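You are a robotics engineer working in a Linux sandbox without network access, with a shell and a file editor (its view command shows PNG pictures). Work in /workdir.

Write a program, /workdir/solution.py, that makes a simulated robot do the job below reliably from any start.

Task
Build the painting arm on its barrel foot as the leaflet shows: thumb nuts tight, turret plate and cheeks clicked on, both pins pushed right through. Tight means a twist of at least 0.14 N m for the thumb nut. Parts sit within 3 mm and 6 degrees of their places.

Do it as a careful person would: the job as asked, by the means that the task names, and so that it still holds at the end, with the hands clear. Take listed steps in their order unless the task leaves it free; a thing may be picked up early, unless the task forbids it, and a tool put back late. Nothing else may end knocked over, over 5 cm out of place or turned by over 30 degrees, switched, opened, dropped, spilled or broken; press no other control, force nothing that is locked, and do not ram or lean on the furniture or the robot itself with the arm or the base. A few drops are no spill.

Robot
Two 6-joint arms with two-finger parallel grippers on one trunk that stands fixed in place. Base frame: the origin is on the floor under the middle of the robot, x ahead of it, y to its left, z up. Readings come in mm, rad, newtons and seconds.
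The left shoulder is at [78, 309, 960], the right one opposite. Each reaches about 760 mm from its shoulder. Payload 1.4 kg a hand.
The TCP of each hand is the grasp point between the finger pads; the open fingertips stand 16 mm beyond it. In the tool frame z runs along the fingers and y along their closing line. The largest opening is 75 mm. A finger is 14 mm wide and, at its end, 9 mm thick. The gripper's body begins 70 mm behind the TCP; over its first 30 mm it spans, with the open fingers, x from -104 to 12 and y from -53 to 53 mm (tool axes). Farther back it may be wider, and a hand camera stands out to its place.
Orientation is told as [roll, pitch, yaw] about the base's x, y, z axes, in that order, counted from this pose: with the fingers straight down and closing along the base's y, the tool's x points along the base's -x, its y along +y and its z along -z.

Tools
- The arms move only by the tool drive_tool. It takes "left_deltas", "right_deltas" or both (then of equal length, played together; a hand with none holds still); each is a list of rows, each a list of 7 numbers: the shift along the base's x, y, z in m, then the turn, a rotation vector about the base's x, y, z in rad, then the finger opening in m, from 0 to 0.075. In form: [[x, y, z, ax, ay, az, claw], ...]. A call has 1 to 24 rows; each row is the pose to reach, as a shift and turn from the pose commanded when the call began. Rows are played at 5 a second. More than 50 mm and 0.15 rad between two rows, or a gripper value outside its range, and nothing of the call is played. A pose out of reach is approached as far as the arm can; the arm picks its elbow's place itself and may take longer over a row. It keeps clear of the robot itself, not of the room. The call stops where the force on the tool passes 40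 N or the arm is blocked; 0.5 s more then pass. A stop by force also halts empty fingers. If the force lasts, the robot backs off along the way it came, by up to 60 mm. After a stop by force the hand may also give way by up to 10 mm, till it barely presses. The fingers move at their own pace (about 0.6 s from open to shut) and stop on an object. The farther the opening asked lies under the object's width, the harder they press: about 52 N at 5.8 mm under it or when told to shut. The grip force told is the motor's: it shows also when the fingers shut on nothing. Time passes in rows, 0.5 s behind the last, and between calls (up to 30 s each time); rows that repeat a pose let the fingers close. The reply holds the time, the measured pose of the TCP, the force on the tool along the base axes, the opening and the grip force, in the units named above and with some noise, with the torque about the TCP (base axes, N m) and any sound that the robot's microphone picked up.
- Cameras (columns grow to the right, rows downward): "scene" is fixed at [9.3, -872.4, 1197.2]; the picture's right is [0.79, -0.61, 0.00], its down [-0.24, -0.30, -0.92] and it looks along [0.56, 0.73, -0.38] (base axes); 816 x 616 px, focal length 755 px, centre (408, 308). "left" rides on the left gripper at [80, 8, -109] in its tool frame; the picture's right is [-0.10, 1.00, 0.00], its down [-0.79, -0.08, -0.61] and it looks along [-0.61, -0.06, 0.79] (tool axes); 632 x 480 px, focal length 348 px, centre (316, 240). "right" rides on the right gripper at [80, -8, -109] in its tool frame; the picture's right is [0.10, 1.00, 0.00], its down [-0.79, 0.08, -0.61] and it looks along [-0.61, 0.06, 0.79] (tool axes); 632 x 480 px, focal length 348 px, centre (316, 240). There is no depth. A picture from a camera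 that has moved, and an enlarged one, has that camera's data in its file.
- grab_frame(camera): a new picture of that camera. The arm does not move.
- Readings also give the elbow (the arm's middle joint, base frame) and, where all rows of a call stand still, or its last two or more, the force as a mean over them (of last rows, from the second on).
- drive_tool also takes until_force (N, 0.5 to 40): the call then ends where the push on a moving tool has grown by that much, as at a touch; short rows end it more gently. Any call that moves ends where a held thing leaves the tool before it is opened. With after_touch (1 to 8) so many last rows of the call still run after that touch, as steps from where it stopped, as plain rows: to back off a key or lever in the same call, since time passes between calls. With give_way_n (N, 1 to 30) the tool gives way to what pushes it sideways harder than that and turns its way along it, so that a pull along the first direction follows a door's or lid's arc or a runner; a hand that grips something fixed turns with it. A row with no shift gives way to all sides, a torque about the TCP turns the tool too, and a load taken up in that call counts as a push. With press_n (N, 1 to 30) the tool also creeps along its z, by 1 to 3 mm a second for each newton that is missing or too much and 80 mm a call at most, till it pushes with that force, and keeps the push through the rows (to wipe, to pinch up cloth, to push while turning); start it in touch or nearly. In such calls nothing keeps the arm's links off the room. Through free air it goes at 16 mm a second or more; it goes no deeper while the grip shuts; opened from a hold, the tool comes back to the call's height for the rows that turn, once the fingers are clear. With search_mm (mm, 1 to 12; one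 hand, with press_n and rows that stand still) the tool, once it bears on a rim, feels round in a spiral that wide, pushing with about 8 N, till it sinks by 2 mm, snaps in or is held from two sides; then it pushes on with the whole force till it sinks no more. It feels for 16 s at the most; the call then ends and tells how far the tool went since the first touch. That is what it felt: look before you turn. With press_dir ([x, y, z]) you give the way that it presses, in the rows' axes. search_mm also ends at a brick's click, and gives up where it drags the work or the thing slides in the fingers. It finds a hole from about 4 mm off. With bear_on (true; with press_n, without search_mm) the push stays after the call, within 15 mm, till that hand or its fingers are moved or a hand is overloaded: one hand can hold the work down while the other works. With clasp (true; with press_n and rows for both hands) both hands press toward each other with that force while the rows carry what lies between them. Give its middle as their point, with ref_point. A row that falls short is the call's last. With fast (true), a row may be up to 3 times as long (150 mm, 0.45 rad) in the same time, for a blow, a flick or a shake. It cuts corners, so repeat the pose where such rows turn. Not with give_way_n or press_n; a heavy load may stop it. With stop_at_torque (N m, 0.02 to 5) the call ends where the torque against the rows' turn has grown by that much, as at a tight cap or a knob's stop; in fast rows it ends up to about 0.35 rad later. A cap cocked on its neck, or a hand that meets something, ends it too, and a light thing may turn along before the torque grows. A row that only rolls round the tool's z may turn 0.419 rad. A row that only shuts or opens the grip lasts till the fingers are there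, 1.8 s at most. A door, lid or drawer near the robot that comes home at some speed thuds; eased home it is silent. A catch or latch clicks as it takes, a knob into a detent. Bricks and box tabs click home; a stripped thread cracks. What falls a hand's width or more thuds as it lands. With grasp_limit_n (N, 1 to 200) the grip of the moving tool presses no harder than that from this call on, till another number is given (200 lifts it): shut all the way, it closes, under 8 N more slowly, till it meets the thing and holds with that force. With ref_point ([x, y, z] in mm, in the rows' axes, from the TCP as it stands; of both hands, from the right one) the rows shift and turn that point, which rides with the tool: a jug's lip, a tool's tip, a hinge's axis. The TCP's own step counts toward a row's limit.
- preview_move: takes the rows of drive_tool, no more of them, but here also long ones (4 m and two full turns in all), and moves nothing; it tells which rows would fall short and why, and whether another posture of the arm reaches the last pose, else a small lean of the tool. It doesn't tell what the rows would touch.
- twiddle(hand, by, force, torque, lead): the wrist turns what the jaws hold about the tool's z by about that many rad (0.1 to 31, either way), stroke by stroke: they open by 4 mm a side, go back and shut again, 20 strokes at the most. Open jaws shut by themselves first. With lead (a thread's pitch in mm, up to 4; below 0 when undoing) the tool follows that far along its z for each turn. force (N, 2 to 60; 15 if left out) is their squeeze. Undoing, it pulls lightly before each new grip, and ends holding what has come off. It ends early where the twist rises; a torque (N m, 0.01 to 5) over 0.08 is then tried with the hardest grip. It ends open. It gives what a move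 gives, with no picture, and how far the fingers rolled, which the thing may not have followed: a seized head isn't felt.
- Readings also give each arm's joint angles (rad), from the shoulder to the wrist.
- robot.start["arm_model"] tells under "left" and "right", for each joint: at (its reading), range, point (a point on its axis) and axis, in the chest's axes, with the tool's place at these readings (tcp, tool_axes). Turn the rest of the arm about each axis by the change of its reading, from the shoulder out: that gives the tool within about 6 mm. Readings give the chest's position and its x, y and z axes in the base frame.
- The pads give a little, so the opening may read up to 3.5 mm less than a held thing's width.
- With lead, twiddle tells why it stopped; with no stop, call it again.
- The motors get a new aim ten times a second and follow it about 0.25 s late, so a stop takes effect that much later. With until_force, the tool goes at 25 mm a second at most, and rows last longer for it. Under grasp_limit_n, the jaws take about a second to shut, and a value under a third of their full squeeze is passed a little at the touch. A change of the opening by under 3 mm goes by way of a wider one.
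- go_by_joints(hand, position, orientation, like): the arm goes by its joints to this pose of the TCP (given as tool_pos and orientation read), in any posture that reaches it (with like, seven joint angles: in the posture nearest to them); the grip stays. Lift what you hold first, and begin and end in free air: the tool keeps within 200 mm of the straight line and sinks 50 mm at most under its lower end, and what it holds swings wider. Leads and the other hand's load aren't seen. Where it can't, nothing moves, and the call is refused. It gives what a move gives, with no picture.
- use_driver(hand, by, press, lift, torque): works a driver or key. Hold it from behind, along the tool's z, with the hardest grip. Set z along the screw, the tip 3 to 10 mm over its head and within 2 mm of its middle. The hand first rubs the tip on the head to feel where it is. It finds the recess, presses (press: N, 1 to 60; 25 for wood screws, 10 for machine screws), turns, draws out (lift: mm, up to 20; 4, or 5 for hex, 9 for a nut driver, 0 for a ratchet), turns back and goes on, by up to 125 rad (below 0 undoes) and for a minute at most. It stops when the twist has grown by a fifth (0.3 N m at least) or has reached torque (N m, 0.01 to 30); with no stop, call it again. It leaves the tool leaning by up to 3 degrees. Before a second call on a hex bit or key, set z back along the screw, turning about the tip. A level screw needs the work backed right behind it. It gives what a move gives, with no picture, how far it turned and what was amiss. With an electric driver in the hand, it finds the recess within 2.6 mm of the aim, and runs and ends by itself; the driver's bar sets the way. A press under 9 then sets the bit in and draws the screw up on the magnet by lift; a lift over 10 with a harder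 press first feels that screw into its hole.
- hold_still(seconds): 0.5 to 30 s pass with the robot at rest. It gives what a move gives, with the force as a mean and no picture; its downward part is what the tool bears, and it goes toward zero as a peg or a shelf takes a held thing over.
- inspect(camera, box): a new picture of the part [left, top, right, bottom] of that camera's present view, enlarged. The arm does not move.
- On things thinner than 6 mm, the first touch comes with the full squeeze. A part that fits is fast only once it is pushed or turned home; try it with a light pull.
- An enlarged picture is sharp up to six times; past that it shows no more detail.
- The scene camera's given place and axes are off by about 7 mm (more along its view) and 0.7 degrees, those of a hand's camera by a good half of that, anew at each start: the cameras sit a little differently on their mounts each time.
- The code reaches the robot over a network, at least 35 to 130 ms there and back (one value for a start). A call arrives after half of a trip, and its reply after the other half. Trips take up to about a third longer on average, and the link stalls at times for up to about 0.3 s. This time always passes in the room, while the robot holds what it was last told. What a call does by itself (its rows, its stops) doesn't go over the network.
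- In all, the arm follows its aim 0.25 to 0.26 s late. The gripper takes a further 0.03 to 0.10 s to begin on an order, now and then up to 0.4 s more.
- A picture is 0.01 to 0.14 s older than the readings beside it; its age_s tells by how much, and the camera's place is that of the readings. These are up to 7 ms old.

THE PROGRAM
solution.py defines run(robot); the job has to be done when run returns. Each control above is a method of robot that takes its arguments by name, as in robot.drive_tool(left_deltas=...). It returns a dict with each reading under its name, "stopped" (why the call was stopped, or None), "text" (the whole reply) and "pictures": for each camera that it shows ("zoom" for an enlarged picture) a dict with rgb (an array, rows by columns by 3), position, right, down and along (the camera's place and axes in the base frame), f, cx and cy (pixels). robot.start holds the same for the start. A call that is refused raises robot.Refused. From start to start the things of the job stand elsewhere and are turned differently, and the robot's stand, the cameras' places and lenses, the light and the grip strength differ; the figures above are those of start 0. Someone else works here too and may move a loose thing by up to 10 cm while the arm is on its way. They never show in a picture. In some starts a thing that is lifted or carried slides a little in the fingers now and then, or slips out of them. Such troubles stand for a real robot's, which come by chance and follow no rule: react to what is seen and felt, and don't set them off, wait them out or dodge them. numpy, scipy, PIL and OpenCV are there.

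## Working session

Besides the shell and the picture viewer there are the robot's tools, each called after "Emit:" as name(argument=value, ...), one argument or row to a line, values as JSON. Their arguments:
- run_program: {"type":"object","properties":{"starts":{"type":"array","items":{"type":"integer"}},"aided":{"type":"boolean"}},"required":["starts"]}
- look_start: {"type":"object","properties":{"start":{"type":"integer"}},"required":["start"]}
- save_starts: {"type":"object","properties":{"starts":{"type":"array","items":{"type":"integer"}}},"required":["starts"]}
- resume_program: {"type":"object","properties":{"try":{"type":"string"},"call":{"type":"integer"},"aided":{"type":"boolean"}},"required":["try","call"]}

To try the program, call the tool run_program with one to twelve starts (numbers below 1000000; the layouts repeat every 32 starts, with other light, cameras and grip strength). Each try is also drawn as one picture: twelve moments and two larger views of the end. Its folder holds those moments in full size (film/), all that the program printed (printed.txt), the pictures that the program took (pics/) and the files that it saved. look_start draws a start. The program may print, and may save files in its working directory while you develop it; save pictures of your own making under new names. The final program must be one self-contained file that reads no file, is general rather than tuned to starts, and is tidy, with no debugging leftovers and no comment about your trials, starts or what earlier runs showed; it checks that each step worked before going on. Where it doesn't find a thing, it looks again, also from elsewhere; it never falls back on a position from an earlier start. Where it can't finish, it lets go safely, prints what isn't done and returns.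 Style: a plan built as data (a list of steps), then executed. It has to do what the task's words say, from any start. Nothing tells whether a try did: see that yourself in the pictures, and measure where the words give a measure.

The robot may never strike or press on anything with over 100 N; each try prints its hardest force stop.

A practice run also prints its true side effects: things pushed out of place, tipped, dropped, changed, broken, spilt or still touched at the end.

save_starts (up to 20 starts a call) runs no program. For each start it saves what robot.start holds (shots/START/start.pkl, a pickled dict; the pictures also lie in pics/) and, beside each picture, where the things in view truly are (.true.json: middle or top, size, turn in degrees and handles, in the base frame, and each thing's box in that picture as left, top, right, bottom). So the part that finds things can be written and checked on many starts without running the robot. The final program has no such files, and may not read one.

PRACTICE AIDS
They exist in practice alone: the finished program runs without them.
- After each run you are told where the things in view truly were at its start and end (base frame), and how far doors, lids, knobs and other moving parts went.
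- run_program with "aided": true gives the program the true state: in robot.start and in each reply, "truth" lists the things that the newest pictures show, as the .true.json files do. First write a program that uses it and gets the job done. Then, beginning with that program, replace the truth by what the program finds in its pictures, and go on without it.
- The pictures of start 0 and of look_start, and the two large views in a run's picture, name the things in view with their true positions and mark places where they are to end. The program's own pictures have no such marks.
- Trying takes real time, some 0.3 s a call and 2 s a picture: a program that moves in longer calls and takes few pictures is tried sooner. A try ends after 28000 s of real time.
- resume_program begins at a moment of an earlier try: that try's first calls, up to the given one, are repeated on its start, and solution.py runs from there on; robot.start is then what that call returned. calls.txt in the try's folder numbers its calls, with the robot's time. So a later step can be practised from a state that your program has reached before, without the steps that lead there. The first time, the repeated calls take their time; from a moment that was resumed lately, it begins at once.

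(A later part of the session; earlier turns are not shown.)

```bash
cd /workdir && cat src/30_vision.py src/35_locate.py src/40_room.py
```

```text
# ---------------------------------------------------------------- pictures and edge fitting

MAT_TINT = vec(-0.08, 0.08)
LIFT = (255 * (np.arange(256) / 255) ** 0.6).astype(np.float32)


def picture_pose(picture):
    u, _, v = np.linalg.svd(np.column_stack([picture["right"], picture["down"], picture["along"]]))
    return pose(picture["position"], u @ v)


def sample(image, uv):
    uv = np.asarray(uv)
    flat = (uv.reshape(len(uv), -1, 2) - 0.5).astype(np.float32)
    values = cv2.remap(image, flat[..., 0], flat[..., 1], cv2.INTER_LINEAR, borderMode=cv2.BORDER_REPLICATE)
    return values.reshape(uv.shape[:-1] + image.shape[2:])


class View:
    """A picture with its camera's pose, and the bodies that may stand in its way."""

    def __init__(self, picture, T, blockers=()):
        self.rgb, self.T, self.blockers = picture["rgb"], T, list(blockers)
        self.f, self.middle = picture["f"], vec(picture["cx"], picture["cy"])
        self.size = vec(*self.rgb.shape[1::-1])
        self.lifted = cv2.GaussianBlur(LIFT[self.rgb], (0, 0), 0.7)
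        self.cov, self.cast, self.masks = np.zeros((6, 6)), None, {}

    def tint(self):
        """Redness, blueness and brightness, as logarithms."""
        r, g, b = np.moveaxis(np.log(cv2.GaussianBlur(self.rgb.astype(np.float32), (0, 0), 1.2) + 4), 2, 0)
        return np.dstack([r - g, b - g, g])

    def colour_cast(self):
        if self.cast is None:
            tints = sample(self.tint, [self.middle, *self.pixel(GRID[0][self.shows(GRID[0])])])
            likely = tints[(tints[:, 2] > 4.1) & (norm(tints[:, :2] - MAT_TINT, axis=1) < 0.15)]
            self.cast = np.median(likely[:, :2], 0) - MAT_TINT if len(likely) > 15 else np.zeros(2)
        return self.cast

    def mat(self):
        """Where the picture shows the bare, pale blue mat."""
        redness, blueness = np.moveaxis(self.tint[..., :2] - self.colour_cast() - MAT_TINT, 2, 0)
        bare = (np.abs(blueness - redness - 0.07) < 0.15) & (np.abs(blueness + redness) < 0.1) & (self.tint[..., 2] > 3.9)
        return cv2.erode(bare.astype(np.uint8), np.ones((5, 5)), borderValue=0).astype(np.float32)

    @property
    def eye(self):
        return self.T[:3, 3]

    def depth(self, points):
        return (np.asarray(points) - self.eye) @ self.T[:3, 2]

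    def pixel(self, points):
        c = (np.asarray(points, float) - self.eye) @ self.T[:3, :3]
        return self.middle + self.f * c[..., :2] / np.maximum(c[..., 2:], 1.0)

    def ray(self, uv):
        xy = (np.asarray(uv, float) - self.middle) / self.f
        return unit(np.concatenate([xy, np.ones_like(xy[..., :1])], -1) @ self.T[:3, :3].T)

    def on_level(self, uv, z=0.0):
        d = self.ray(uv)
        return self.eye + d * ((z - self.eye[2]) / np.minimum(d[..., 2:], -1e-3))

    def shows(self, points, border=3):
        uv = self.pixel(points)
        return (self.depth(points) > 20) & (uv > border).all(-1) & (uv < self.size - border).all(-1)

    def doubt_at(self, point):
        """The covariance of the camera's pose, taken about the point."""
        A = np.block([[np.eye(3), np.cross(np.eye(3), point - self.eye).T], [np.zeros((3, 3)), np.eye(3)]])
        return A @ self.cov @ A.T

    def slopes(self, points, normals, pivot):
        """How many pixels the points move along the normals for each part of a small shift and turn."""
        c = (points - self.eye) @ self.T[:3, :3]
        g = np.c_[normals, -(normals * c[:, :2]).sum(1) / c[:, 2]] * (self.f / c[:, 2:]) @ self.T[:3, :3].T
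        return np.c_[g, np.cross(points - pivot, g)]

    def obstacles(self, bodies, centre, radius):
        """What may hide a ball from this view: pieces of the bodies and of the robot."""
        return before(placed(bodies) + placed(self.blockers, 0.7), self.eye, centre, radius)

    def outline(self, shape, T, obstacles, most=350):
        """The shape's edge points that this view shows: (points, tangents, weights)."""
        to_eye = unit(put(inv(T), self.eye) - shape.points)
        a, b = (to_eye * shape.n1).sum(1), (to_eye * shape.n2).sum(1)
        facing = np.where(shape.smooth, a * b < 0, np.maximum(a, b) > 0.08)
        facing &= np.abs((to_eye * shape.tangents).sum(1)) < 0.96
        index = np.flatnonzero(facing & self.shows(put(T, shape.points), 5))
        index = index[::max(1, len(index) // (2 * most))]
        index = index[~hidden_by(placed([(shape, T)]) + obstacles, self.eye, put(T, shape.points[index]))]
        index = index[np.linspace(0, len(index) - 1, min(most, len(index))).astype(int)]
        weights = shape.weights[index] * np.where(a[index] * b[index] < 0, 1.0, 0.6)
        return put(T, shape.points[index]), shape.tangents[index] @ T[:3, :3].T, weights


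class Probes:
    """Search lines across a model's projected lines, with the likely places of the true line on each."""

    def __init__(self, view, points, tangents, weights, pivot, cov, ridge=False):
        uv = view.pixel(points)
        along = unit(view.pixel(points + 0.1 * tangents) - uv)
        self.normals = np.c_[-along[:, 1], along[:, 0]]
        self.J = view.slopes(points, self.normals, pivot)
        self.weights, self.uv, self.ridge = weights, uv, ridge
        doubt = np.sqrt(((self.J @ cov) * self.J).sum(1))
        self.reach = int(np.clip(2.6 * np.percentile(doubt, 80) + 4, 5, 60))
        across = np.arange(-self.reach, self.reach + 1.0)[:, None] * self.normals[:, None]
        if ridge:
            bases = view.pixel(points[:, None] + np.linspace(-7, 7, 9)[:, None] * tangents[:, None])
            grey = sample(view.lifted, bases[:, :, None] + across[:, None]).mean((1, 3))
            width = max(1.0, view.f / 650)
            strength = (ndimage.gaussian_filter1d(grey, 0.6 * width) - ndimage.gaussian_filter1d(grey, 2.0 * width)).clip(0)
            level, self.sharpness = strength / (strength + 0.35), 0.25 * width
        else:
            bases = uv[:, None] + np.array([-2.0, 0, 2])[:, None] * along[:, None]
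            colour = sample(view.lifted, bases[:, :, None] + across[:, None])
            strength = norm(np.gradient(colour.mean(1), axis=1), axis=-1)
            aslant = norm(colour[:, 2] - colour[:, 0], axis=-1) / 4
            clean = (strength - 1.3 * aslant - 0.5).clip(0)
            level, self.sharpness = clean / (clean + 4.0), 0.6
        before, after = np.roll(strength, 1, 1), np.roll(strength, -1, 1)
        peak = (strength >= before) & (strength > after)
        peak[:, [0, -1]] = False
        self.level = level * peak * np.sqrt(strength / (ndimage.maximum_filter1d(strength, 9, axis=1) + 1e-6))
        bend = np.minimum(before - 2 * strength + after, -1e-6)
        self.places = np.arange(-self.reach, self.reach + 1.0) + (0.5 * (before - after) / bend).clip(-0.5, 0.5)

    def field(self, blur):
        out = self.level.copy()
        for k in range(1, min(int(2 * blur) + 1, self.reach)):
            fall = np.exp(-0.5 * (k / blur) ** 2)
            out[:, k:] = np.maximum(out[:, k:], fall * self.level[:, :-k])
            out[:, :-k] = np.maximum(out[:, :-k], fall * self.level[:, k:])
        return (out - 0.7 * out.mean(1, keepdims=True)) * self.weights[:, None]

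    def scores(self, steps, blur):
        index = np.rint(steps @ self.J.T + self.reach).astype(np.int32).clip(0, 2 * self.reach)
        return self.field(blur).ravel()[index + np.arange(len(self.J)) * (2 * self.reach + 1)].sum(1)

    def nearest(self, step, blur):
        """For each line, the offset of its best match and that match's worth."""
        miss = self.places - (self.J @ step)[:, None]
        worth = self.level / (1 + (miss / blur) ** 2) ** 2
        rows, best = np.arange(len(worth)), worth.argmax(1)
        return self.places[rows, best], worth[rows, best]


class Fit:
    """A fitted pose, its covariance about the pivot, and how well the pictures bear it out (0 to 1)."""

    def __init__(self, T, cov, score=0.0, support=0.0, probes=()):
        self.T, self.cov, self.score, self.support, self.probes = T, cov, score, support, probes

    def doubt(self):
        """The largest deviation in mm and in degrees."""
        return (np.sqrt(np.linalg.eigvalsh(self.cov[:3, :3])[-1]),
                np.sqrt(np.linalg.eigvalsh(self.cov[3:, 3:])[-1]) / DEG)


def search(probes, offset, prior, cov):
    """The step that best lays the model's lines on the pictures', by narrowing random search."""
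    total = sum(p.weights.sum() for p in probes)
    J = np.vstack([p.J for p in probes])
    best, cloud = np.zeros(6), cov
    for count in (1500, 500, 300, 300):
        pixels = np.sqrt(((J @ cloud) * J).sum(1).mean())
        if pixels < 0.8:
            break
        steps = best + RANDOM.standard_normal((count, 6)) @ np.linalg.cholesky(cloud).T
        steps[0] = best
        away = steps + offset
        score = sum(p.scores(steps, max(1.0, pixels / 3)) for p in probes) / total
        order = np.argsort(0.006 * ((away @ prior) * away).sum(1) - score)
        best = steps[order[0]]
        leaders = steps[order[:20]] - best
        cloud = 0.3 * leaders.T @ leaders / 20 + 0.03 * cloud
    return best


def fit_pose(make_probes, T0, cov, pivot, rounds=3):
    """Fits a pose to pictures. The pivot (own frame) is the point that the prior covariance refers to."""
    prior = np.linalg.inv(cov)
    T, doubt, fit = T0, cov, Fit(T0, cov)
    for k in range(rounds):
        probes = make_probes(T, put(T, pivot), doubt)
        if sum(len(p.J) for p in probes) < 12:
            return Fit(T0, cov)
        offset = gap(T0 @ pose(pivot), T @ pose(pivot))
        step = search(probes, offset, prior, doubt) if k < rounds - 1 else np.zeros(6)
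        for blur in (3.0, 2.0, 1.5, 1.2, 1.2):
            H, g, support = prior.copy(), -prior @ offset, 0.0
            for p in probes:
                target, worth = p.nearest(step, blur * (0.7 if p.ridge else 1))
                w = worth * p.weights / p.sharpness ** 2 / 4
                H += (p.J * w[:, None]).T @ p.J
                g += p.J.T @ (w * target)
                support += worth @ p.weights
            step = np.linalg.solve(H, g)
        T = nudged(T, step, put(T, pivot))
        fit = Fit(T, np.linalg.inv(H), support / sum(p.weights.sum() for p in probes), support, probes)
        fit.step = step
        doubt = fit.cov + doubt * (0.15 if k < rounds - 2 else 0.01)
    return fit


def sights_of(views, bodies, centre, radius):
    return [(view, view.obstacles(bodies, centre, radius)) for view in views]


def fit_shape(shape, T0, cov, sights, rounds=3, most=300):
    """Fits a shape's pose to (view, obstacles) pairs. The covariance is taken about the shape's centre."""
    def make_probes(T, about, doubt):
        outlines = [(view, view.outline(shape, T, obstacles, most)) for view, obstacles in sights]
        return [Probes(view, *lines, about, doubt) for view, lines in outlines if len(lines[0]) > 3]

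    return fit_pose(make_probes, T0, cov, shape.centre, rounds)


# ---------------------------------------------------------------- where a camera is, from the mat's grid

def grid_lines():
    xs, ys = np.arange(-170.0, 111, CELL), np.arange(-350.0, 311, CELL)
    lengthwise = [(x, y + CELL / 2, 0) for x in xs for y in ys[:-1]]
    crosswise = [(x + CELL / 2, y, 0) for x in xs[:-1] for y in ys]
    return np.array(lengthwise + crosswise), np.array([EY] * len(lengthwise) + [EX] * len(crosswise))


CELL = 20.0
GRID = grid_lines()


def grid_probes(view, T, pivot, cov):
    points, tangents = put(T, GRID[0]), GRID[1] @ T[:3, :3].T
    ok = view.shows(points, 8) & (view.depth(points) < 1.7 * view.f)
    points, tangents = points[ok], tangents[ok]
    if len(points):
        strip = points[:, None] + np.linspace(-8, 8, 7)[:, None] * tangents[:, None]
        ok = sample(view.mat, view.pixel(strip)).min(1) > 0.9
        if ok.sum() > 3:
            return [Probes(view, points[ok], tangents[ok], np.ones(ok.sum()), pivot, cov, ridge=True)]
    return []


def square_to_grid(view):
    """Turns the view's pose till the grid's lines run along the axes. Tells whether it found enough."""
    grey = view.lifted.mean(2)
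    ridges = (cv2.GaussianBlur(grey, (0, 0), 1.0) - cv2.GaussianBlur(grey, (0, 0), 2.2)).clip(0) * view.mat
    lines = cv2.createLineSegmentDetector(0, 1.0, 0.6).detect((ridges * 200).clip(0, 255).astype(np.uint8))[0]
    lines = np.zeros((0, 4)) if lines is None else lines[:, 0] + 0.5
    length = norm(lines[:, :2] - lines[:, 2:], axis=1)
    lines, length = lines[length > 12], length[length > 12]
    if len(lines) < 12:
        return False
    for blur in (0.12, 0.08, 0.05, 0.03, 0.02, 0.01, 0.01):
        normal = unit(np.cross(view.ray(lines[:, :2]), view.ray(lines[:, 2:])))
        axis = np.eye(3)[np.abs(normal[:, :2]).argmin(1)]
        miss, J = (normal * axis).sum(1), np.cross(normal, axis)
        Jw = J * (length / (1 + (miss / blur) ** 2) ** 2)[:, None]
        view.T = nudged(view.T, np.r_[0, 0, 0, np.linalg.solve(Jw.T @ J + np.eye(3), -Jw.T @ miss)])
    return True


def step_to_grid(view):
    """Shifts a squared view's pose, by under half a cell, till the grid's pitch and lines agree."""
    grey = view.lifted.mean(2)
    rows, columns = np.nonzero(view.mat)
    ridges = (grey - cv2.GaussianBlur(grey, (0, 0), 2.5)).clip(-3, 3)[rows, columns]
    floor = view.on_level(np.c_[columns, rows] + 0.5) - view.eye
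    near = norm(floor, axis=1) < 490
    sums = [np.bincount(np.rint(floor[near, k] * 4 + 2000).astype(int), ridges[near], 4001) for k in (0, 1)]
    trials = []
    for scale in np.arange(0.86, 1.14, 0.002):
        bins = (np.arange(-2000, 2001) / 4 * scale % CELL * 2).astype(int) % 40
        folds = [ndimage.gaussian_filter1d(np.bincount(bins, s, 40), 1.0, mode="wrap") for s in sums]
        trials.append((sum(f.max() for f in folds), scale, [(f.argmax() + 0.5) / 2 for f in folds]))
    _, scale, phases = max(trials)
    shift = (-vec(*phases) - view.eye[:2]) % CELL - CELL / 2
    view.T = shifted(view.T, np.r_[shift, view.eye[2] * (scale - 1)])


def outline_of(view, marks, bodies, most):
    """The edges that the view shows of the marks, which are some of the bodies."""
    lines = [view.outline(s, T, view.obstacles([b for b in bodies if b[0] is not s], put(T, s.centre), s.radius), most)
             for s, T in marks]
    return [np.concatenate(column) for column in zip(*lines)]


def fit_camera(views, cov, bodies, marks, rounds=3, pivot=None):
    """Moves the views of one camera to where the grid and the marks (fixed bodies) show them to be."""
    def make_probes(T, about, doubt):
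        probes = [p for view in views for p in grid_probes(view, T, about, doubt)]
        for view, (points, tangents, weights) in outlines:
            ok = view.shows(put(T, points), 5)
            if ok.sum() > 3:
                probes.append(Probes(view, put(T, points[ok]), tangents[ok] @ T[:3, :3].T, weights[ok] / 2, about, doubt))
        return probes

    outlines = [(view, outline_of(view, marks, bodies, 200)) for view in views]
    fit = fit_pose(make_probes, pose(), cov, views[0].eye if pivot is None else pivot, rounds)
    for view in views:
        view.T = inv(fit.T) @ view.T
    return fit


def cell_scores(view, bodies, reach):
    """How well the fixed edges agree with the view's pose shifted by whole cells: [(score, shift)], best first."""
    scores, (points, tangents, weights) = [], outline_of(view, bodies, bodies, 300)
    for i, j in itertools.product(range(-reach, reach + 1), repeat=2):
        shift = vec(i, j, 0) * CELL
        ok = view.shows(points - shift)
        score = 0.0
        if ok.sum() > 3:
            probes = Probes(view, points[ok] - shift, tangents[ok], weights[ok], view.eye, np.zeros((6, 6)))
            score = probes.scores(np.zeros((1, 6)), 1.0)[0]
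        scores.append((score, shift))
    return sorted(scores, key=lambda s: -s[0])


def find_mat(picture):
    """The fixed camera's pose in the mat's frame; None if the mat isn't seen."""
    view = View(picture, picture_pose(picture))
    blueness = (view.tint[..., 1] - view.tint[..., 0]).clip(-0.1, 0.25) * (view.tint[..., 2] > 4.1)
    rim = np.vstack([np.linspace(a, b, 30) for a, b in itertools.pairwise(np.resize(rect(-1, 1, -1, 1), (5, 2)))])
    inner, outer = (layer((-30, -20) + rim * (vec(150, 340) + reach), 0) for reach in (-14, 20))
    origins = layer(list(itertools.product(range(300, 720, 5), range(-260, 260, 5))), MAT_HEIGHT)
    contrast = np.subtract(*(sample(blueness, view.pixel(origins[:, None] + ring)).mean(1) for ring in (inner, outer)))
    origin, fixed, trials = origins[contrast.argmax()], [(MAT, pose()), (BARREL.shape, pose())], []
    for shift in [(0, 0, 0), (14, 0, 0), (-14, 0, 0), (0, 14, 0), (0, -14, 0)]:
        trial = View(picture, shifted(view.T, -origin - shift))
        fit = fit_camera([trial], spread(8, 0.8), fixed, fixed, rounds=5)
        trials.append((fit.score, trial.T))
    score, T = max(trials, key=lambda trial: trial[0])
    return T if score > 0.25 else None


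def true_mount(views, mount):
    """A hand camera's pose on its tool, from pictures of the open fingers (views in the tool's frame)."""
    def make_probes(T, about, doubt):
        probes, fingers = [], fingers_at(T, WIDEST)
        for view, k in itertools.product(views, (0, 1)):
            lines = view.outline(*fingers[k], placed([fingers[1 - k]]))
            sure = (lines[2] == 1) & (put(inv(T), lines[0])[:, 2] > -38)
            probes.append(Probes(view, *(column[sure] for column in lines), about, doubt))
        return probes

    return inv(fit_pose(make_probes, pose(), spread(5, 0.4), 10 * EZ, 4).T) @ mount


# ---------------------------------------------------------------- room to move

MARGINS, MAP_CELLS = (1.0, 3.0, 7.0, 14.0), (1.0, 1.5, 3.0, 4.0)
MAP_LOW, MAP_HIGH = vec(-700, -760), vec(460, 760)
TIGHT, ROOMY, WIDE = (0, 1, 2), (1, 2, 3), (3, 3, 3)


@functools.lru_cache(300)
def tops(shape, place, level):
    """The heights of a placed shape, grown by a margin, as (slices, patch) pieces of a map."""
    T, margin, cell, patches = np.reshape(place, (4, 4)), MARGINS[level], MAP_CELLS[level], []
    for solid in shape.solids:
        normals, corners = solid.normals @ T[:3, :3].T, put(T, solid.corners)[:, :2]
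        low, high = ((np.clip(c, MAP_LOW, MAP_HIGH) - MAP_LOW) // cell
                     for c in (corners.min(0) - margin - cell, corners.max(0) + margin + cell))
        x, y = (MAP_LOW[k] + (np.arange(low[k], high[k]) + 0.5) * cell for k in (0, 1))
        top, bottom = np.full((2, len(x), len(y)), vec(1e4, -1e4)[:, None, None], np.float32)
        for n, d in zip(normals, solid.offsets - normals @ T[:3, 3] - margin):
            z = -(n[0] * x[:, None] + n[1] * y + d) / (n[2] if abs(n[2]) > 1e-4 else 1e-4)
            np.minimum(top, z, top) if n[2] >= -1e-4 else np.maximum(bottom, z, bottom)
        patches.append((tuple(map(slice, low.astype(int), high.astype(int))), np.where(top > bottom, top, TABLE)))
    return patches


class Room:
    """The space above a set of bodies, as height maps with narrower and wider margins."""

    def __init__(self, bodies):
        self.bodies, self.maps = bodies, {}

    def heights(self, level):
        if level not in self.maps:
            size = ((MAP_HIGH - MAP_LOW) // MAP_CELLS[level]).astype(int)
            heights = self.maps[level] = np.full(size, TABLE + MARGINS[level], np.float32)
            for shape, T in self.bodies:
                for where, patch in tops(shape, tuple(T.ravel()), level):
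                    np.maximum(heights[where], patch, heights[where])
        return self.maps[level]

    def headroom(self, points, level):
        heights = self.heights(level)
        i, j = (((points[..., k] - MAP_LOW[k]) / MAP_CELLS[level]).astype(np.int32).clip(0, heights.shape[k] - 1)
                for k in (0, 1))
        return points[..., 2] - heights[i, j]

    def takes(self, poses, points, level):
        """For each pose, whether the points that ride on it are all in the free."""
        rows, points = poses[:, :3].astype(np.float32), np.c_[points, np.ones(len(points))].T.astype(np.float32)
        return np.concatenate([self.headroom((rows[k:k + 200] @ points).swapaxes(1, 2), level).min(1) > 0
                               for k in range(0, len(rows), 200)] + [np.zeros(0, bool)])

    def takes_hand(self, tools, openings, levels, rough=False):
        """For each tool pose, whether the hand has room with its fingers that far open."""
        free, halves = np.ones(len(tools), bool), np.minimum(np.reshape(openings, (-1, 1)), WIDEST) / 2
        for shape, step, level, side in ((FINGER_TIP, 3.5, levels[0], 1), (FINGER_TIP, 3.5, levels[0], -1),
                                         (PALM, 11, levels[2], 0), (LENS, 11, levels[2], 0),
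                                         (FINGER_ROOT, 6, levels[1], 1), (FINGER_ROOT, 6, levels[1], -1)):
            poses = shifted(tools, side * halves * tools[:, :3, 1])[free]
            free[free] = self.takes(poses, (shape.hull if rough else shape.cover(step)) * (1, side or 1, 1), level)
        return free

    def takes_path(self, arm, path, levels, openings):
        """Whether the arm, with what it holds, can pass through these joint readings."""
        limbs = np.array([limb_poses(arm.side, q) for q in path])
        ends = [arm.tool(path[k]) @ inv(arm.base() @ limbs[k, 3]) for k in (0, -1)]
        tools = np.array([(ends[0] + share * (ends[1] - ends[0])) @ arm.base() @ T
                          for share, T in zip(np.linspace(0, 1, len(path)), limbs[:, 3])])
        return (all(self.takes_hand(tools, opening, levels).all() for opening in openings)
                and all(self.takes(arm.base() @ limbs[:, k], LIMBS[k].cover(20), 3).all() for k in (1, 2))
                and (not arm.load or self.takes(tools @ arm.load.in_hand, arm.load.shape.cover(4), levels[0]).all()))

    def route(self, arm, goal, openings):
        """Joint readings to pass on the way to the goal's, as low as is safe; None if there is no way."""
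        ends = [[(lift, q) for lift in (0, 30, 60, 100, 150, 220) for q in [raised(arm, end, lift)] if q is not None
                 and (not lift or self.takes_path(arm, joint_line(arm, end, q)[1:], TIGHT, openings))]
                for end in (arm.q, goal)]
        for (_, a), (_, b) in sorted(itertools.product(*ends), key=lambda pair: pair[0][0] + pair[1][0]):
            if self.takes_path(arm, joint_line(arm, a, b), WIDE, openings):
                return [a, b, goal]
        return None


def pieces(A, B, step):
    """In how many steps of that length a move between two poses is made; a turn counts at an arm of 300 mm."""
    move = gap(A, B)
    return max(norm(move[:3]), 300 * norm(move[3:])) / step


def joint_line(arm, a, b, step=12.0):
    tools = [limb_poses(arm.side, q)[3] for q in np.linspace(a, b, 7)]
    return np.linspace(a, b, int(6 * max(pieces(A, B, step) for A, B in zip(tools, tools[1:]))) + 2)


def raised(arm, q, lift):
    """The joint readings with the tool that much higher, and nearer to the shoulder if need be."""
    T = arm.tool(q)
    inward = unit((put(arm.chest, (60, -300 * arm.side, 0)) - T[:3, 3]) * (1, 1, 0))
    for share in (0, 0.3, 0.6, 1, -0.3):
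        up = arm.joints(shifted(T, lift * (EZ + share * inward))) if lift else q
        if leeway(up) > 0.04 or not lift:
            return up
    return None
```

```bash
cd /workdir && cat src/45_find.py src/50_grasp.py src/55_plan.py
```

```text
# ---------------------------------------------------------------- finding loose parts

COLOURS = {  # ranges of hue (degrees), saturation and brightness
    "red": ((-25, 8), (0.55, 9), (2.5, 9)), "orange": ((-70, -45), (0.5, 9), (3, 9)),
    "brass": ((-88, -70), (0.5, 9), (3, 9)), "wood": ((-80, -42), (0.13, 0.45), (4.2, 9)),
    "blue": ((90, 130), (0.45, 9), (2.5, 9)), "green": ((-165, -125), (0.45, 9), (3, 9)),
    "pink": ((0, 30), (0.2, 0.5), (4.3, 9)), "dark": ((-180, 180), (0, 0.3), (0, 4.25)),
    "white": ((-180, 180), (0, 0.085), (4.25, 9))}
TIPS = layer(list(itertools.product(range(-28, 29, 4), repeat=2)), 0) * DEG
VOXEL = vec(5, 5, 7)
SEARCHED = np.stack(np.meshgrid(np.arange(-225, 240, VOXEL[0]), np.arange(-500, 460, VOXEL[1]),
                                np.arange(-7, 50, VOXEL[2]), indexing="ij"), -1)


def coloured(view, colour):
    """Where the view shows the colour. White counts only near edges, for the table is white as well."""
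    if colour not in view.masks:
        redness, blueness = np.moveaxis(view.tint[..., :2] - view.colour_cast(), 2, 0)
        values = (np.arctan2(blueness, redness) / DEG, np.hypot(redness, blueness), view.tint[..., 2])
        mask = np.all([(low <= v) & (v <= high) for v, (low, high) in zip(values, COLOURS[colour])], 0)
        if colour == "white":
            reach = np.ones((int(view.f * 9 / norm(view.eye - view.on_level(view.size * (0.5, 0.3)))) | 1,) * 2)
            mask &= cv2.morphologyEx(view.tint[..., 2], cv2.MORPH_GRADIENT, reach) > 0.2
        view.masks[colour] = mask.astype(np.uint8)
    return view.masks[colour]


def open_ground(view, bodies):
    """Where the view is not taken up by the bodies."""
    size = (view.size // 5).astype(int)
    uv = (np.stack(np.meshgrid(*map(np.arange, size)), -1).reshape(-1, 2) + 0.5) * view.size / size
    free = ~hidden_by(placed(view.blockers + bodies, 2.0), view.eye, view.on_level(uv, 3.0))
    return cv2.resize(free.reshape(size[::-1]).astype(np.uint8), view.rgb.shape[1::-1], interpolation=cv2.INTER_NEAREST)


def peaks(share, places, least, most):
    """The middles of the highest patches in a map of the places, the highest first."""
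    found = []
    while share.max() > least and len(found) < most:
        top = np.unravel_index(share.argmax(), share.shape)
        labels = ndimage.label(share > 0.7 * share.max())[0]
        patch = places[labels == labels[top]]
        patch = patch[norm(patch - places[top], axis=1) < 40, :]
        found.append(patch.mean(0))
        share[cKDTree(patch[:, :2]).query(places[:, :, 0, :2], distance_upper_bound=16)[0] < 16] = 0
    return found


def blobs(views, bodies, colours):
    """For each colour, the middles of the small spaces that most views show in it, the surest first."""
    points, weights = SEARCHED.reshape(-1, 3), []
    seen, hits = np.zeros(len(points)), {colour: np.zeros(len(points)) for colour in colours}
    for view in views:
        index = np.flatnonzero(view.shows(points))
        u, v = view.pixel(points[index]).astype(int).T
        weights.append(open_ground(view, bodies) / np.float32(sum(norm(o.eye - view.eye) < 1 for o in views) ** 0.4))
        seen[index] += weights[-1][v, u]
        for colour in colours:
            hits[colour][index] += weights[-1][v, u] * coloured(view, colour)[v, u]
    found, by_the_cloth = {}, (SEARCHED[..., 0] > 145) & (SEARCHED[..., 1] > 260)
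    for colour in colours:
        share = (hits[colour] / (seen + 0.5) * (seen > 1.2)).reshape(SEARCHED.shape[:3])
        share = ndimage.gaussian_filter(share, (0.7, 0.7, 0.5), mode="nearest")
        share -= ndimage.grey_opening(share, (13, 13, 1) if colour in ("wood", "green") else (8, 8, 1))
        share *= np.where((SEARCHED[..., 0] > (240 if colour == "red" else 192)) | by_the_cloth, 0.5, 1)
        found[colour] = peaks(share * (1 - SEARCHED[..., 2] / 250), SEARCHED, 0.15, 10)
    if "white" in colours:
        found["white"] = eyelets(views, weights) + found["white"]
    return found


def eyelets(views, weights):
    """The middles of upright spacers: where the views show a dark hole in a bright ring."""
    places = np.stack(np.meshgrid(np.arange(-225, 240, 1.3), np.arange(-500, 460, 1.3), (0.0, 12.0), indexing="ij"), -1)
    ring = np.zeros((9, 9), np.uint8)
    ring[[0, 4, 8, 4, 1, 1, 7, 7], [4, 0, 4, 8, 1, 7, 1, 7]] = 1
    hits, seen = np.zeros((2, *places.shape[:3]))
    for (view, weight), k in itertools.product(zip(views, weights), (0, 1)):
        uv = view.pixel(places[:, :, k])
        light, weight = sample(view.tint[..., 2], uv), sample(np.pad(weight[1:-1, 1:-1], 1), uv)
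        hits[..., k] += weight * (cv2.erode(light, ring) - light).clip(0, 0.3)
        seen[..., k] += weight
    return peaks(hits / (seen + 1), places - 6 * EZ, 0.04, 6)


def laid(kind, T, ground, tips):
    """The part let down from T onto the ground, with that of the tips in which it lies lowest: (pose, tipped)."""
    middle = put(T, kind.middle)
    points = (put(T, kind.shape.cover(5)) - middle) @ Rotation.from_rotvec(tips).as_matrix().swapaxes(1, 2)
    heights = -ground.headroom(points + middle * (1, 1, 0), 0).min(1) - MARGINS[0]
    best = (heights + 1.5 * norm(tips, axis=1)).argmin()
    return nudged(T, np.r_[0, 0, heights[best] - middle[2], tips[best]], middle), tips[best].any()


def ways_to_lie(kind, rest, spot, ground):
    """The poses with this side up in which the part's coloured middle is over the spot: [(pose, tipped)]."""
    found = []
    for yaw in np.arange(0, 359 / kind.symmetry(rest), min(20, 900 / kind.shape.radius)) * DEG:
        T = pose(R=rz(yaw)) @ rest
        T = shifted(T, (spot - put(T, kind.tinted.mean(0))) * (1, 1, 0))
        around = (put(T, kind.shape.cover(5)) - put(T, kind.middle)) * (1.15, 1.15, 0)
        floor = -ground.headroom(around + put(T, kind.middle) * (1, 1, 0), 0) - MARGINS[0]
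        found += [(shifted(T, level * EZ), False) for level in (0, TABLE) if (np.abs(floor - level) < 1).mean() > 0.35]
        if np.ptp(floor) > 1:
            axis = np.cross(unit((floor - floor.mean()).clip(-6, 6) @ around), EZ)
            found += [laid(kind, T, ground, tips) for tips in (TIPS, 12 * DEG * axis[None], 24 * DEG * axis[None])]
    return found


def overlaps(kind, poses, spot, sights):
    """For each pose, how well the outline of the part's coloured piece matches the patches of that colour."""
    shares, corners = np.zeros(len(poses)), np.array([put(T, kind.tinted_corners) for T in poses])
    for view, _ in sights:
        scale = 24 * view.depth(spot) / view.f / (norm(np.ptp(kind.tinted_corners, axis=0)) / 2 + 5)
        window = view.pixel(spot) + (np.stack(np.meshgrid(range(48), range(48)), -1) - 24) / scale
        patch = sample(coloured(view, kind.colour), window) > 0
        for k, uv in enumerate((view.pixel(corners) - view.pixel(spot)) * scale + 24):
            drawn = cv2.fillConvexPoly(np.zeros((48, 48), np.uint8), cv2.convexHull(np.rint(uv).astype(np.int32)), 1)
            shares[k] += (drawn & patch).sum() / max((drawn | patch).sum(), 1)
    return shares / len(sights)


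def lying_doubt(shift, turn, tipped):
    return spread((shift, shift, 0.6 * shift), 0.7 * turn) if tipped else spread((shift, shift, 0.3), (0.4, 0.4, turn))


def colour_match(kind, T, sights):
    """How well the views bear out the part's colours at that pose, from 0 to 1."""
    def share(points, *colours):
        return np.mean([np.max([sample(coloured(view, c), view.pixel(put(T, points))) for c in colours], 0)
                        for view, _ in sights])

    if kind.colour == "red":
        return np.sqrt(share(kind.tinted, "red") * share(kind.untinted, "dark", "red"))
    return max(share(kind.tinted, kind.colour), 0.5 * (kind.colour == "white"))


def clearest(views, bodies, spot, radius, count=4):
    """The views that show the ball round the spot best, one for each standpoint, as (view, obstacles)."""
    around, ranked, chosen = np.r_[np.eye(3), -np.eye(3)[:2]], [], []
    for view in views:
        if view.shows(spot + 6 * around, 5).all():
            obstacles = view.obstacles(bodies, spot, radius)
            shown = 1 - hidden_by(obstacles, view.eye, spot + 9 * around + 4 * EZ).mean()
            whole = view.shows(spot + 0.7 * radius * around).all()
            if shown > 0.3:
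                ranked.append((norm(view.eye - spot) / view.f / shown ** 2 * (1 if whole else 2), view, obstacles))
    for _, view, obstacles in sorted(ranked, key=lambda entry: entry[0]):
        if all(norm(view.eye - other.eye) > 30 for other, _ in chosen):
            chosen.append((view, obstacles))
    return chosen[:count]


def recognise(kind, spot, views, bodies):
    """The best fit of a part of this kind whose coloured middle is near the spot; None if there is none."""
    ground, guesses = Room(bodies), []
    sights = clearest(views, bodies, spot, norm(kind.shape.hull - kind.tinted.mean(0), axis=1).max() + 5)
    for ways in filter(None, (ways_to_lie(kind, rest, spot, ground) for rest, _ in kind.rests if sights)):
        matches = vec(*[colour_match(kind, T, sights) for T, _ in ways])
        matches *= (matches > 0.2) * (0.2 + overlaps(kind, [T for T, _ in ways], spot, sights))
        guesses += [(matches[k] * 0.97 ** rank, *ways[k]) for rank, k in enumerate(np.argsort(-matches)[:8])]
    guesses.sort(key=lambda guess: -guess[0])
    fits = [judged(kind, T, tipped, 3.5, sights, ground, 60) for match, T, tipped in guesses[:18] if match > 0.4 * guesses[0][0]]
    fits = [judged(kind, fit.T, fit.tipped, 1.5, sights, ground, 200) for fit in sorted(fits, key=lambda f: -f.score)[:3]]
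    best = max(fits, key=lambda fit: fit.score, default=None)
    return best and (right_way_round(kind, best, sights, ground) if best.score > 0.15 else best)


def judged(kind, T, tipped, doubt, sights, ground, most):
    """A fit whose score takes in the colours, and whether the part would lie so."""
    fit = fit_shape(kind.shape, T, lying_doubt(doubt, 3 * doubt, tipped), sights, most=most)
    sunk = np.abs(ground.headroom(put(fit.T, kind.shape.cover(5)), 0).min() + MARGINS[0]) if tipped else 0
    fit.evidence = fit.support * (1 - 0.2 / max(fit.score, 0.01))
    fit.score *= (0.6 + 0.4 * colour_match(kind, fit.T, sights)) * fit.support / (fit.support + 20)
    fit.tipped, fit.score = tipped, fit.score - 0.01 * min(sunk, 8)
    return fit


def right_way_round(kind, fit, sights, ground):
    """Of the half turns that give the part much the same outline, the one that the most edges bear out."""
    fits = [judged(kind, fit.T @ flip, fit.tipped, 1.2, sights, ground, 2000) for flip in kind.flips]
    log("flips", [(f.score, f.evidence) for f in fits])  # DEV
    return max(fits, key=lambda f: f.evidence)
# ---------------------------------------------------------------- choosing grasps

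PUT_DOWN_COST = 3.0


class Grasps:
    """The ways to hold a kind of part: tool poses in its frame, by [variant, family]."""

    def __init__(self, kind):
        found, points = [], kind.shape.cover(2.5)
        for (point, axis, width, cost), side, turn, (depth, extra) in itertools.product(
                kind.grips, (1, -1), np.arange(0, 360, 10) * DEG, ((7, 0), (11, 0.15), (13.5, 0.5))):
            z = rot(axis * turn) @ (EX if axis[2] else EZ)
            T = pose(point - depth * z, np.column_stack([np.cross(side * axis, z), side * axis, z]))
            x, y, z = put(inv(T), points).T
            under_finger = (x < 8.5) & np.any([(z < end + 1.5) & (x > back - 1.5) for end, back, _ in FINGER_STEPS], 0)
            if not ((under_finger & (np.abs(y) > width / 2 + 0.8)) | (z < np.where(x < 16, -52, -95))).any():
                found.append((T, width, cost + extra))
        tools, self.widths, self.costs = (np.array(column) for column in zip(*found))
        self.tools = np.array(kind.variants)[:, None] @ tools


grasps_of = functools.cache(Grasps)


class Pokes:
    """The ways to set the shut fingertips just short of a point of a part, to push it along the way."""

    def __init__(self, point, way):
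        tip, found = box(-7, 7, -8.5, 8.5, 6, 16.3), []
        for yaw, pitch, roll in itertools.product(*(np.arange(*r) * DEG for r in ((0, 360, 30), (0, 80, 10), (0, 360, 30)))):
            R = rz(yaw) @ ry(-pitch) @ rz(roll - yaw) @ DOWN
            corners = tip @ R.T
            foremost = corners[corners @ way > (corners @ way).max() - 1.5]
            if len(foremost) > 1 and (pitch or not yaw):
                found.append(pose(point - 4 * way - foremost.mean(0), R))
        self.tools, self.widths = np.array([found]), np.zeros(len(found))


@dataclass
class Transfer:
    """One pick and place. The part is first taken to be turned by 'relabel', which leaves it looking the same."""
    arm: Arm
    relabel: np.ndarray
    grasp: np.ndarray
    width: float
    rest: np.ndarray | None
    slack: float
    cost: float


class Planner:
    """Finds how to bring a part to its goal, by way of put-downs on the mat where one grasp won't do."""

    def __init__(self, room, arms, kind, grasps=None):
        self.room, self.arms, self.kind, self.grasps = room, arms, kind, grasps or grasps_of(kind)

    def holds(self, T, way=-EZ, stroke=20.0, among=True, rough=False):
        """The cost of each [arm, variant, family] hold on the part at T, where it comes in along the way."""
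        tools = T @ self.grasps.tools
        costs = np.full((len(self.arms), *tools.shape[:2]), np.inf)
        for arm, out, allowed in zip(self.arms, costs, np.broadcast_to(among, costs.shape)):
            index = np.nonzero(allowed & (tools[..., 2, 2] < 0.1))
            at, widths = tools[index], self.grasps.widths[index[1]]
            q = arm.rough_joints(np.array([at, shifted(at, -(stroke + 12) * way), backed(at, 35)]))
            spare = np.minimum(leeway(q), q[..., 2] - 0.35).min(0)
            wrist = put(inv(arm.chest), at[:, :3, 3] - 170 * at[:, :3, 2])
            ok = (spare > 0.08) & (arm.side * wrist[:, 1] < 170)
            ok[ok] = off_the_trunk(inv(arm.base()) @ at[ok])
            checks = [(at, 8, True)] + ([] if rough else [(at, 8, False), (at, 0, False), (backed(at, 20), 8, False),
                                                          (shifted(at, -stroke * way), 0, False)])
            for poses, extra, hull_only in checks:
                ok[ok] = self.room.takes_hand(poses[ok], widths[ok] + extra, TIGHT, hull_only)
            cramped = np.ones(len(at))
            cramped[ok] = ~self.room.takes_hand(at[ok], widths[ok] + 14, ROOMY, rough)
            lean = np.arccos((at[:, :3, 2] @ way).clip(-1, 1))
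            out[index] = np.where(ok, lean + 0.5 * cramped + 4 * (0.3 - spare).clip(0) + 0.1 * np.abs(q[0, :, 5]), np.inf)
        return costs

    def spots(self):
        """Some open places on the mat, each with its distance from the nearest thing."""
        cell = MAP_CELLS[1]
        bare = np.abs(self.room.heights(1) - MARGINS[1]) < 0.1
        space, found = cv2.distanceTransform(bare.astype(np.uint8), cv2.DIST_L2, 5) * cell, []
        for _ in range(5):
            i, j = np.unravel_index(space.argmax(), space.shape)
            found.append((np.r_[MAP_LOW + vec(i, j) * cell, 0], space[i, j]))
            cv2.circle(space, (int(j), int(i)), int(90 / cell), 0, -1)
        return found

    def stopovers(self):
        """Poses in which the part can be put down: (pose, holds' costs, cost of lying so)."""
        found, spots, flat = [], self.spots(), Room([])
        for rest, lean in self.kind.rests:
            tools = shifted(rest @ self.grasps.tools, TABLE * EZ)
            among = flat.takes_hand(tools.reshape(-1, 4, 4), np.tile(self.grasps.widths + 8, len(tools)), TIGHT, True)
            radius = norm(put(rest, self.kind.shape.hull)[:, :2], axis=1).max()
            for (spot, space), yaw in itertools.product(spots, np.arange(0, 359 / self.kind.symmetry(rest), 30) * DEG):
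                if space > radius + 4:
                    T = pose(spot, rz(yaw)) @ rest
                    costs = self.holds(T, among=among.reshape(tools.shape[:2]), rough=True)
                    found.append((T, costs.min(1), PUT_DOWN_COST + 0.15 / lean + 10 / (space - radius)))
        return found

    def transfers(self, start, goal, step):
        """The first moves of the plans that lead from the start to the step's goal, best first."""
        picks = self.holds(start, stroke=step.lift) + self.grasps.costs
        by_slack = np.array([self.holds(shifted(goal, -slack * step.way), step.way, step.stroke - slack) + 0.4 * k
                             for k, slack in enumerate(step.slacks)])
        places = by_slack.min(0)
        options = self.best(picks, places, np.take(step.slacks, by_slack.argmin(0)))
        if not options or options[0].cost > PUT_DOWN_COST + 1.5:
            stopovers, to_go, values = self.stopovers(), places.min(1), []
            for _ in range(3):
                values = [cost + (holds + self.grasps.costs + to_go).min() for _, holds, cost in stopovers]
                to_go = np.min([to_go] + [s[1] + value for s, value in zip(stopovers, values)], 0)
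            totals = [(picks.min(1) + s[1]).min() + value for s, value in zip(stopovers, values)]
            for k in np.argsort(totals)[:min(8, np.isfinite(totals).sum())]:
                rest = stopovers[k][0]
                options += self.best(picks, self.holds(rest) + values[k], np.zeros(picks.shape), rest)[:4]
        return sorted(options, key=lambda option: option.cost)

    def best(self, picks, places, slacks, rest=None):
        """The cheapest pairs of a pick and a place with the same hold."""
        variants, options = self.kind.variants, []
        totals = picks.min(1) + places.min(1)
        for a, family in zip(*np.unravel_index(np.argsort(totals, None)[:40], totals.shape)):
            pairs = picks[a, :, family, None] + places[a, :, family] + 0.4 * (1 - np.eye(len(variants)))
            i, j = np.unravel_index(pairs.argmin(), pairs.shape)
            if np.isfinite(pairs[i, j]):
                options.append(Transfer(self.arms[a], variants[i] @ inv(variants[j]), self.grasps.tools[j, family],
                                        self.grasps.widths[family], rest, slacks[a, j, family], pairs[i, j]))
        return sorted(options, key=lambda option: option.cost)

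    def sweep(self, nut, arm_in_use):
        """The arm and the grasp for the longest turn of the nut about its axis: (arm, first grasp, angle)."""
        costs = self.holds(nut, stroke=8) + self.grasps.costs + 0.5 * vec(*[a is not arm_in_use for a in self.arms])[:, None, None]
        count, worst, best = costs.shape[1], costs, (np.inf,)
        for steps in range(1, 9):
            worst = np.maximum(worst, np.roll(costs, steps, 1))
            a, variant, family = np.unravel_index(worst.argmin(), worst.shape)
            total = worst[a, variant, family] + 6 / steps
            if total < best[0]:
                best = total, self.arms[a], self.grasps.tools[variant, family], steps * 2 * np.pi / count
        return best[1:]


# ---------------------------------------------------------------- the plan

@dataclass
class Step:
    """One part to fit. Its place is given in the frame of the earlier step's part that takes it."""
    name: str
    kind: Kind
    on: str
    place: tuple
    stroke: float                 # how far it goes in
    home: tuple | None = None     # its holder on the mat, if it has one
    lift: float = 20.0            # how far it has to be lifted to come free
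    way: np.ndarray = field(default_factory=lambda: -EZ)
    nose: tuple = (0, 0, 0)       # the point that goes in first
    back: tuple | None = None     # where a fingertip may push it home
    slacks: tuple = (0,)          # how far short of its place it may be let go
    force: float = 4.0
    finish: str = "seat"


PLAN = [
    Step("battery", BATTERY, "barrel", (0, -33.6, 12), 34, slacks=(0, 5, 10)),
    Step("base servo", SERVO, "barrel", (0, 0, 18), 28, nose=(0, 10, 0), slacks=(0, 5, 12)),
    Step("far spacer", SPACER, "barrel", (42, 0, 46), 30, slacks=(0, 6)),
    Step("near spacer", SPACER, "barrel", (-42, 0, 46), 30, slacks=(0, 6)),
    Step("bridge plate", BRIDGE, "barrel", (0, 0, 58), 20, home=(-35, 125, 8)),
    Step("far thumb nut", NUT, "barrel", (42, 0, 63), 13, slacks=(5.5,), finish="screw"),
    Step("near thumb nut", NUT, "barrel", (-42, 0, 63), 13, slacks=(5.5,), finish="screw"),
    Step("bearing ring", RING, "base servo", (0, 0, 45), 15, home=(-30, 205, 8), slacks=(0, 4)),
    Step("turret plate", TURRET, "base servo", (0, 0, 51), 9, home=(70, 180, 8), back=(0, 0, 9.9), force=15,
         finish="click"),
    Step("far cheek", CHEEK, "turret plate", (15.1, 24.5, 0), 10, home=(70, 280, 1), back=(0, 0, 53.9), force=15,
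         finish="click"),
    Step("near cheek", CHEEK, "turret plate", (-15.1, 24.5, 0), 10, home=(-5, 280, 1), back=(0, 0, 53.9), force=15,
         finish="click"),
    Step("upper link", LINK, "turret plate", (0, 24.5, 3.8), 50, home=(80, -320, 0), lift=30),
    Step("shoulder pin", SHOULDER_PIN, "upper link", (-18.1, 0, 38.2), 44, home=(-130, -130, 15), way=EX,
         nose=(44, 0, 0), back=(-12, 0, 0), slacks=(10, 18, 26), finish="push"),
    Step("forearm", FOREARM, "upper link", (0, 0, 100.2), 31, nose=(0, 0, -14)),
    Step("elbow pin", ELBOW_PIN, "upper link", (-11.9, 0, 100.2), 32, home=(-130, -190, 15), way=EX,
         nose=(32, 0, 0), back=(-12, 0, 0), slacks=(6, 12, 18), finish="push"),
    Step("wrist block", BLOCK, "forearm", (0, -83.9, 2.1), 19.5, force=2),
    Step("wrist servo", WRIST_SERVO, "wrist block", (0, 18, 5.8), 16, slacks=(0, 3, 7), force=2),
    Step("brush", BRUSH, "wrist block", (0, -18, 21.8), 68, home=(-80, -310, 70), lift=75, nose=(0, 0, -68),
         slacks=(3,), force=2),
]
```

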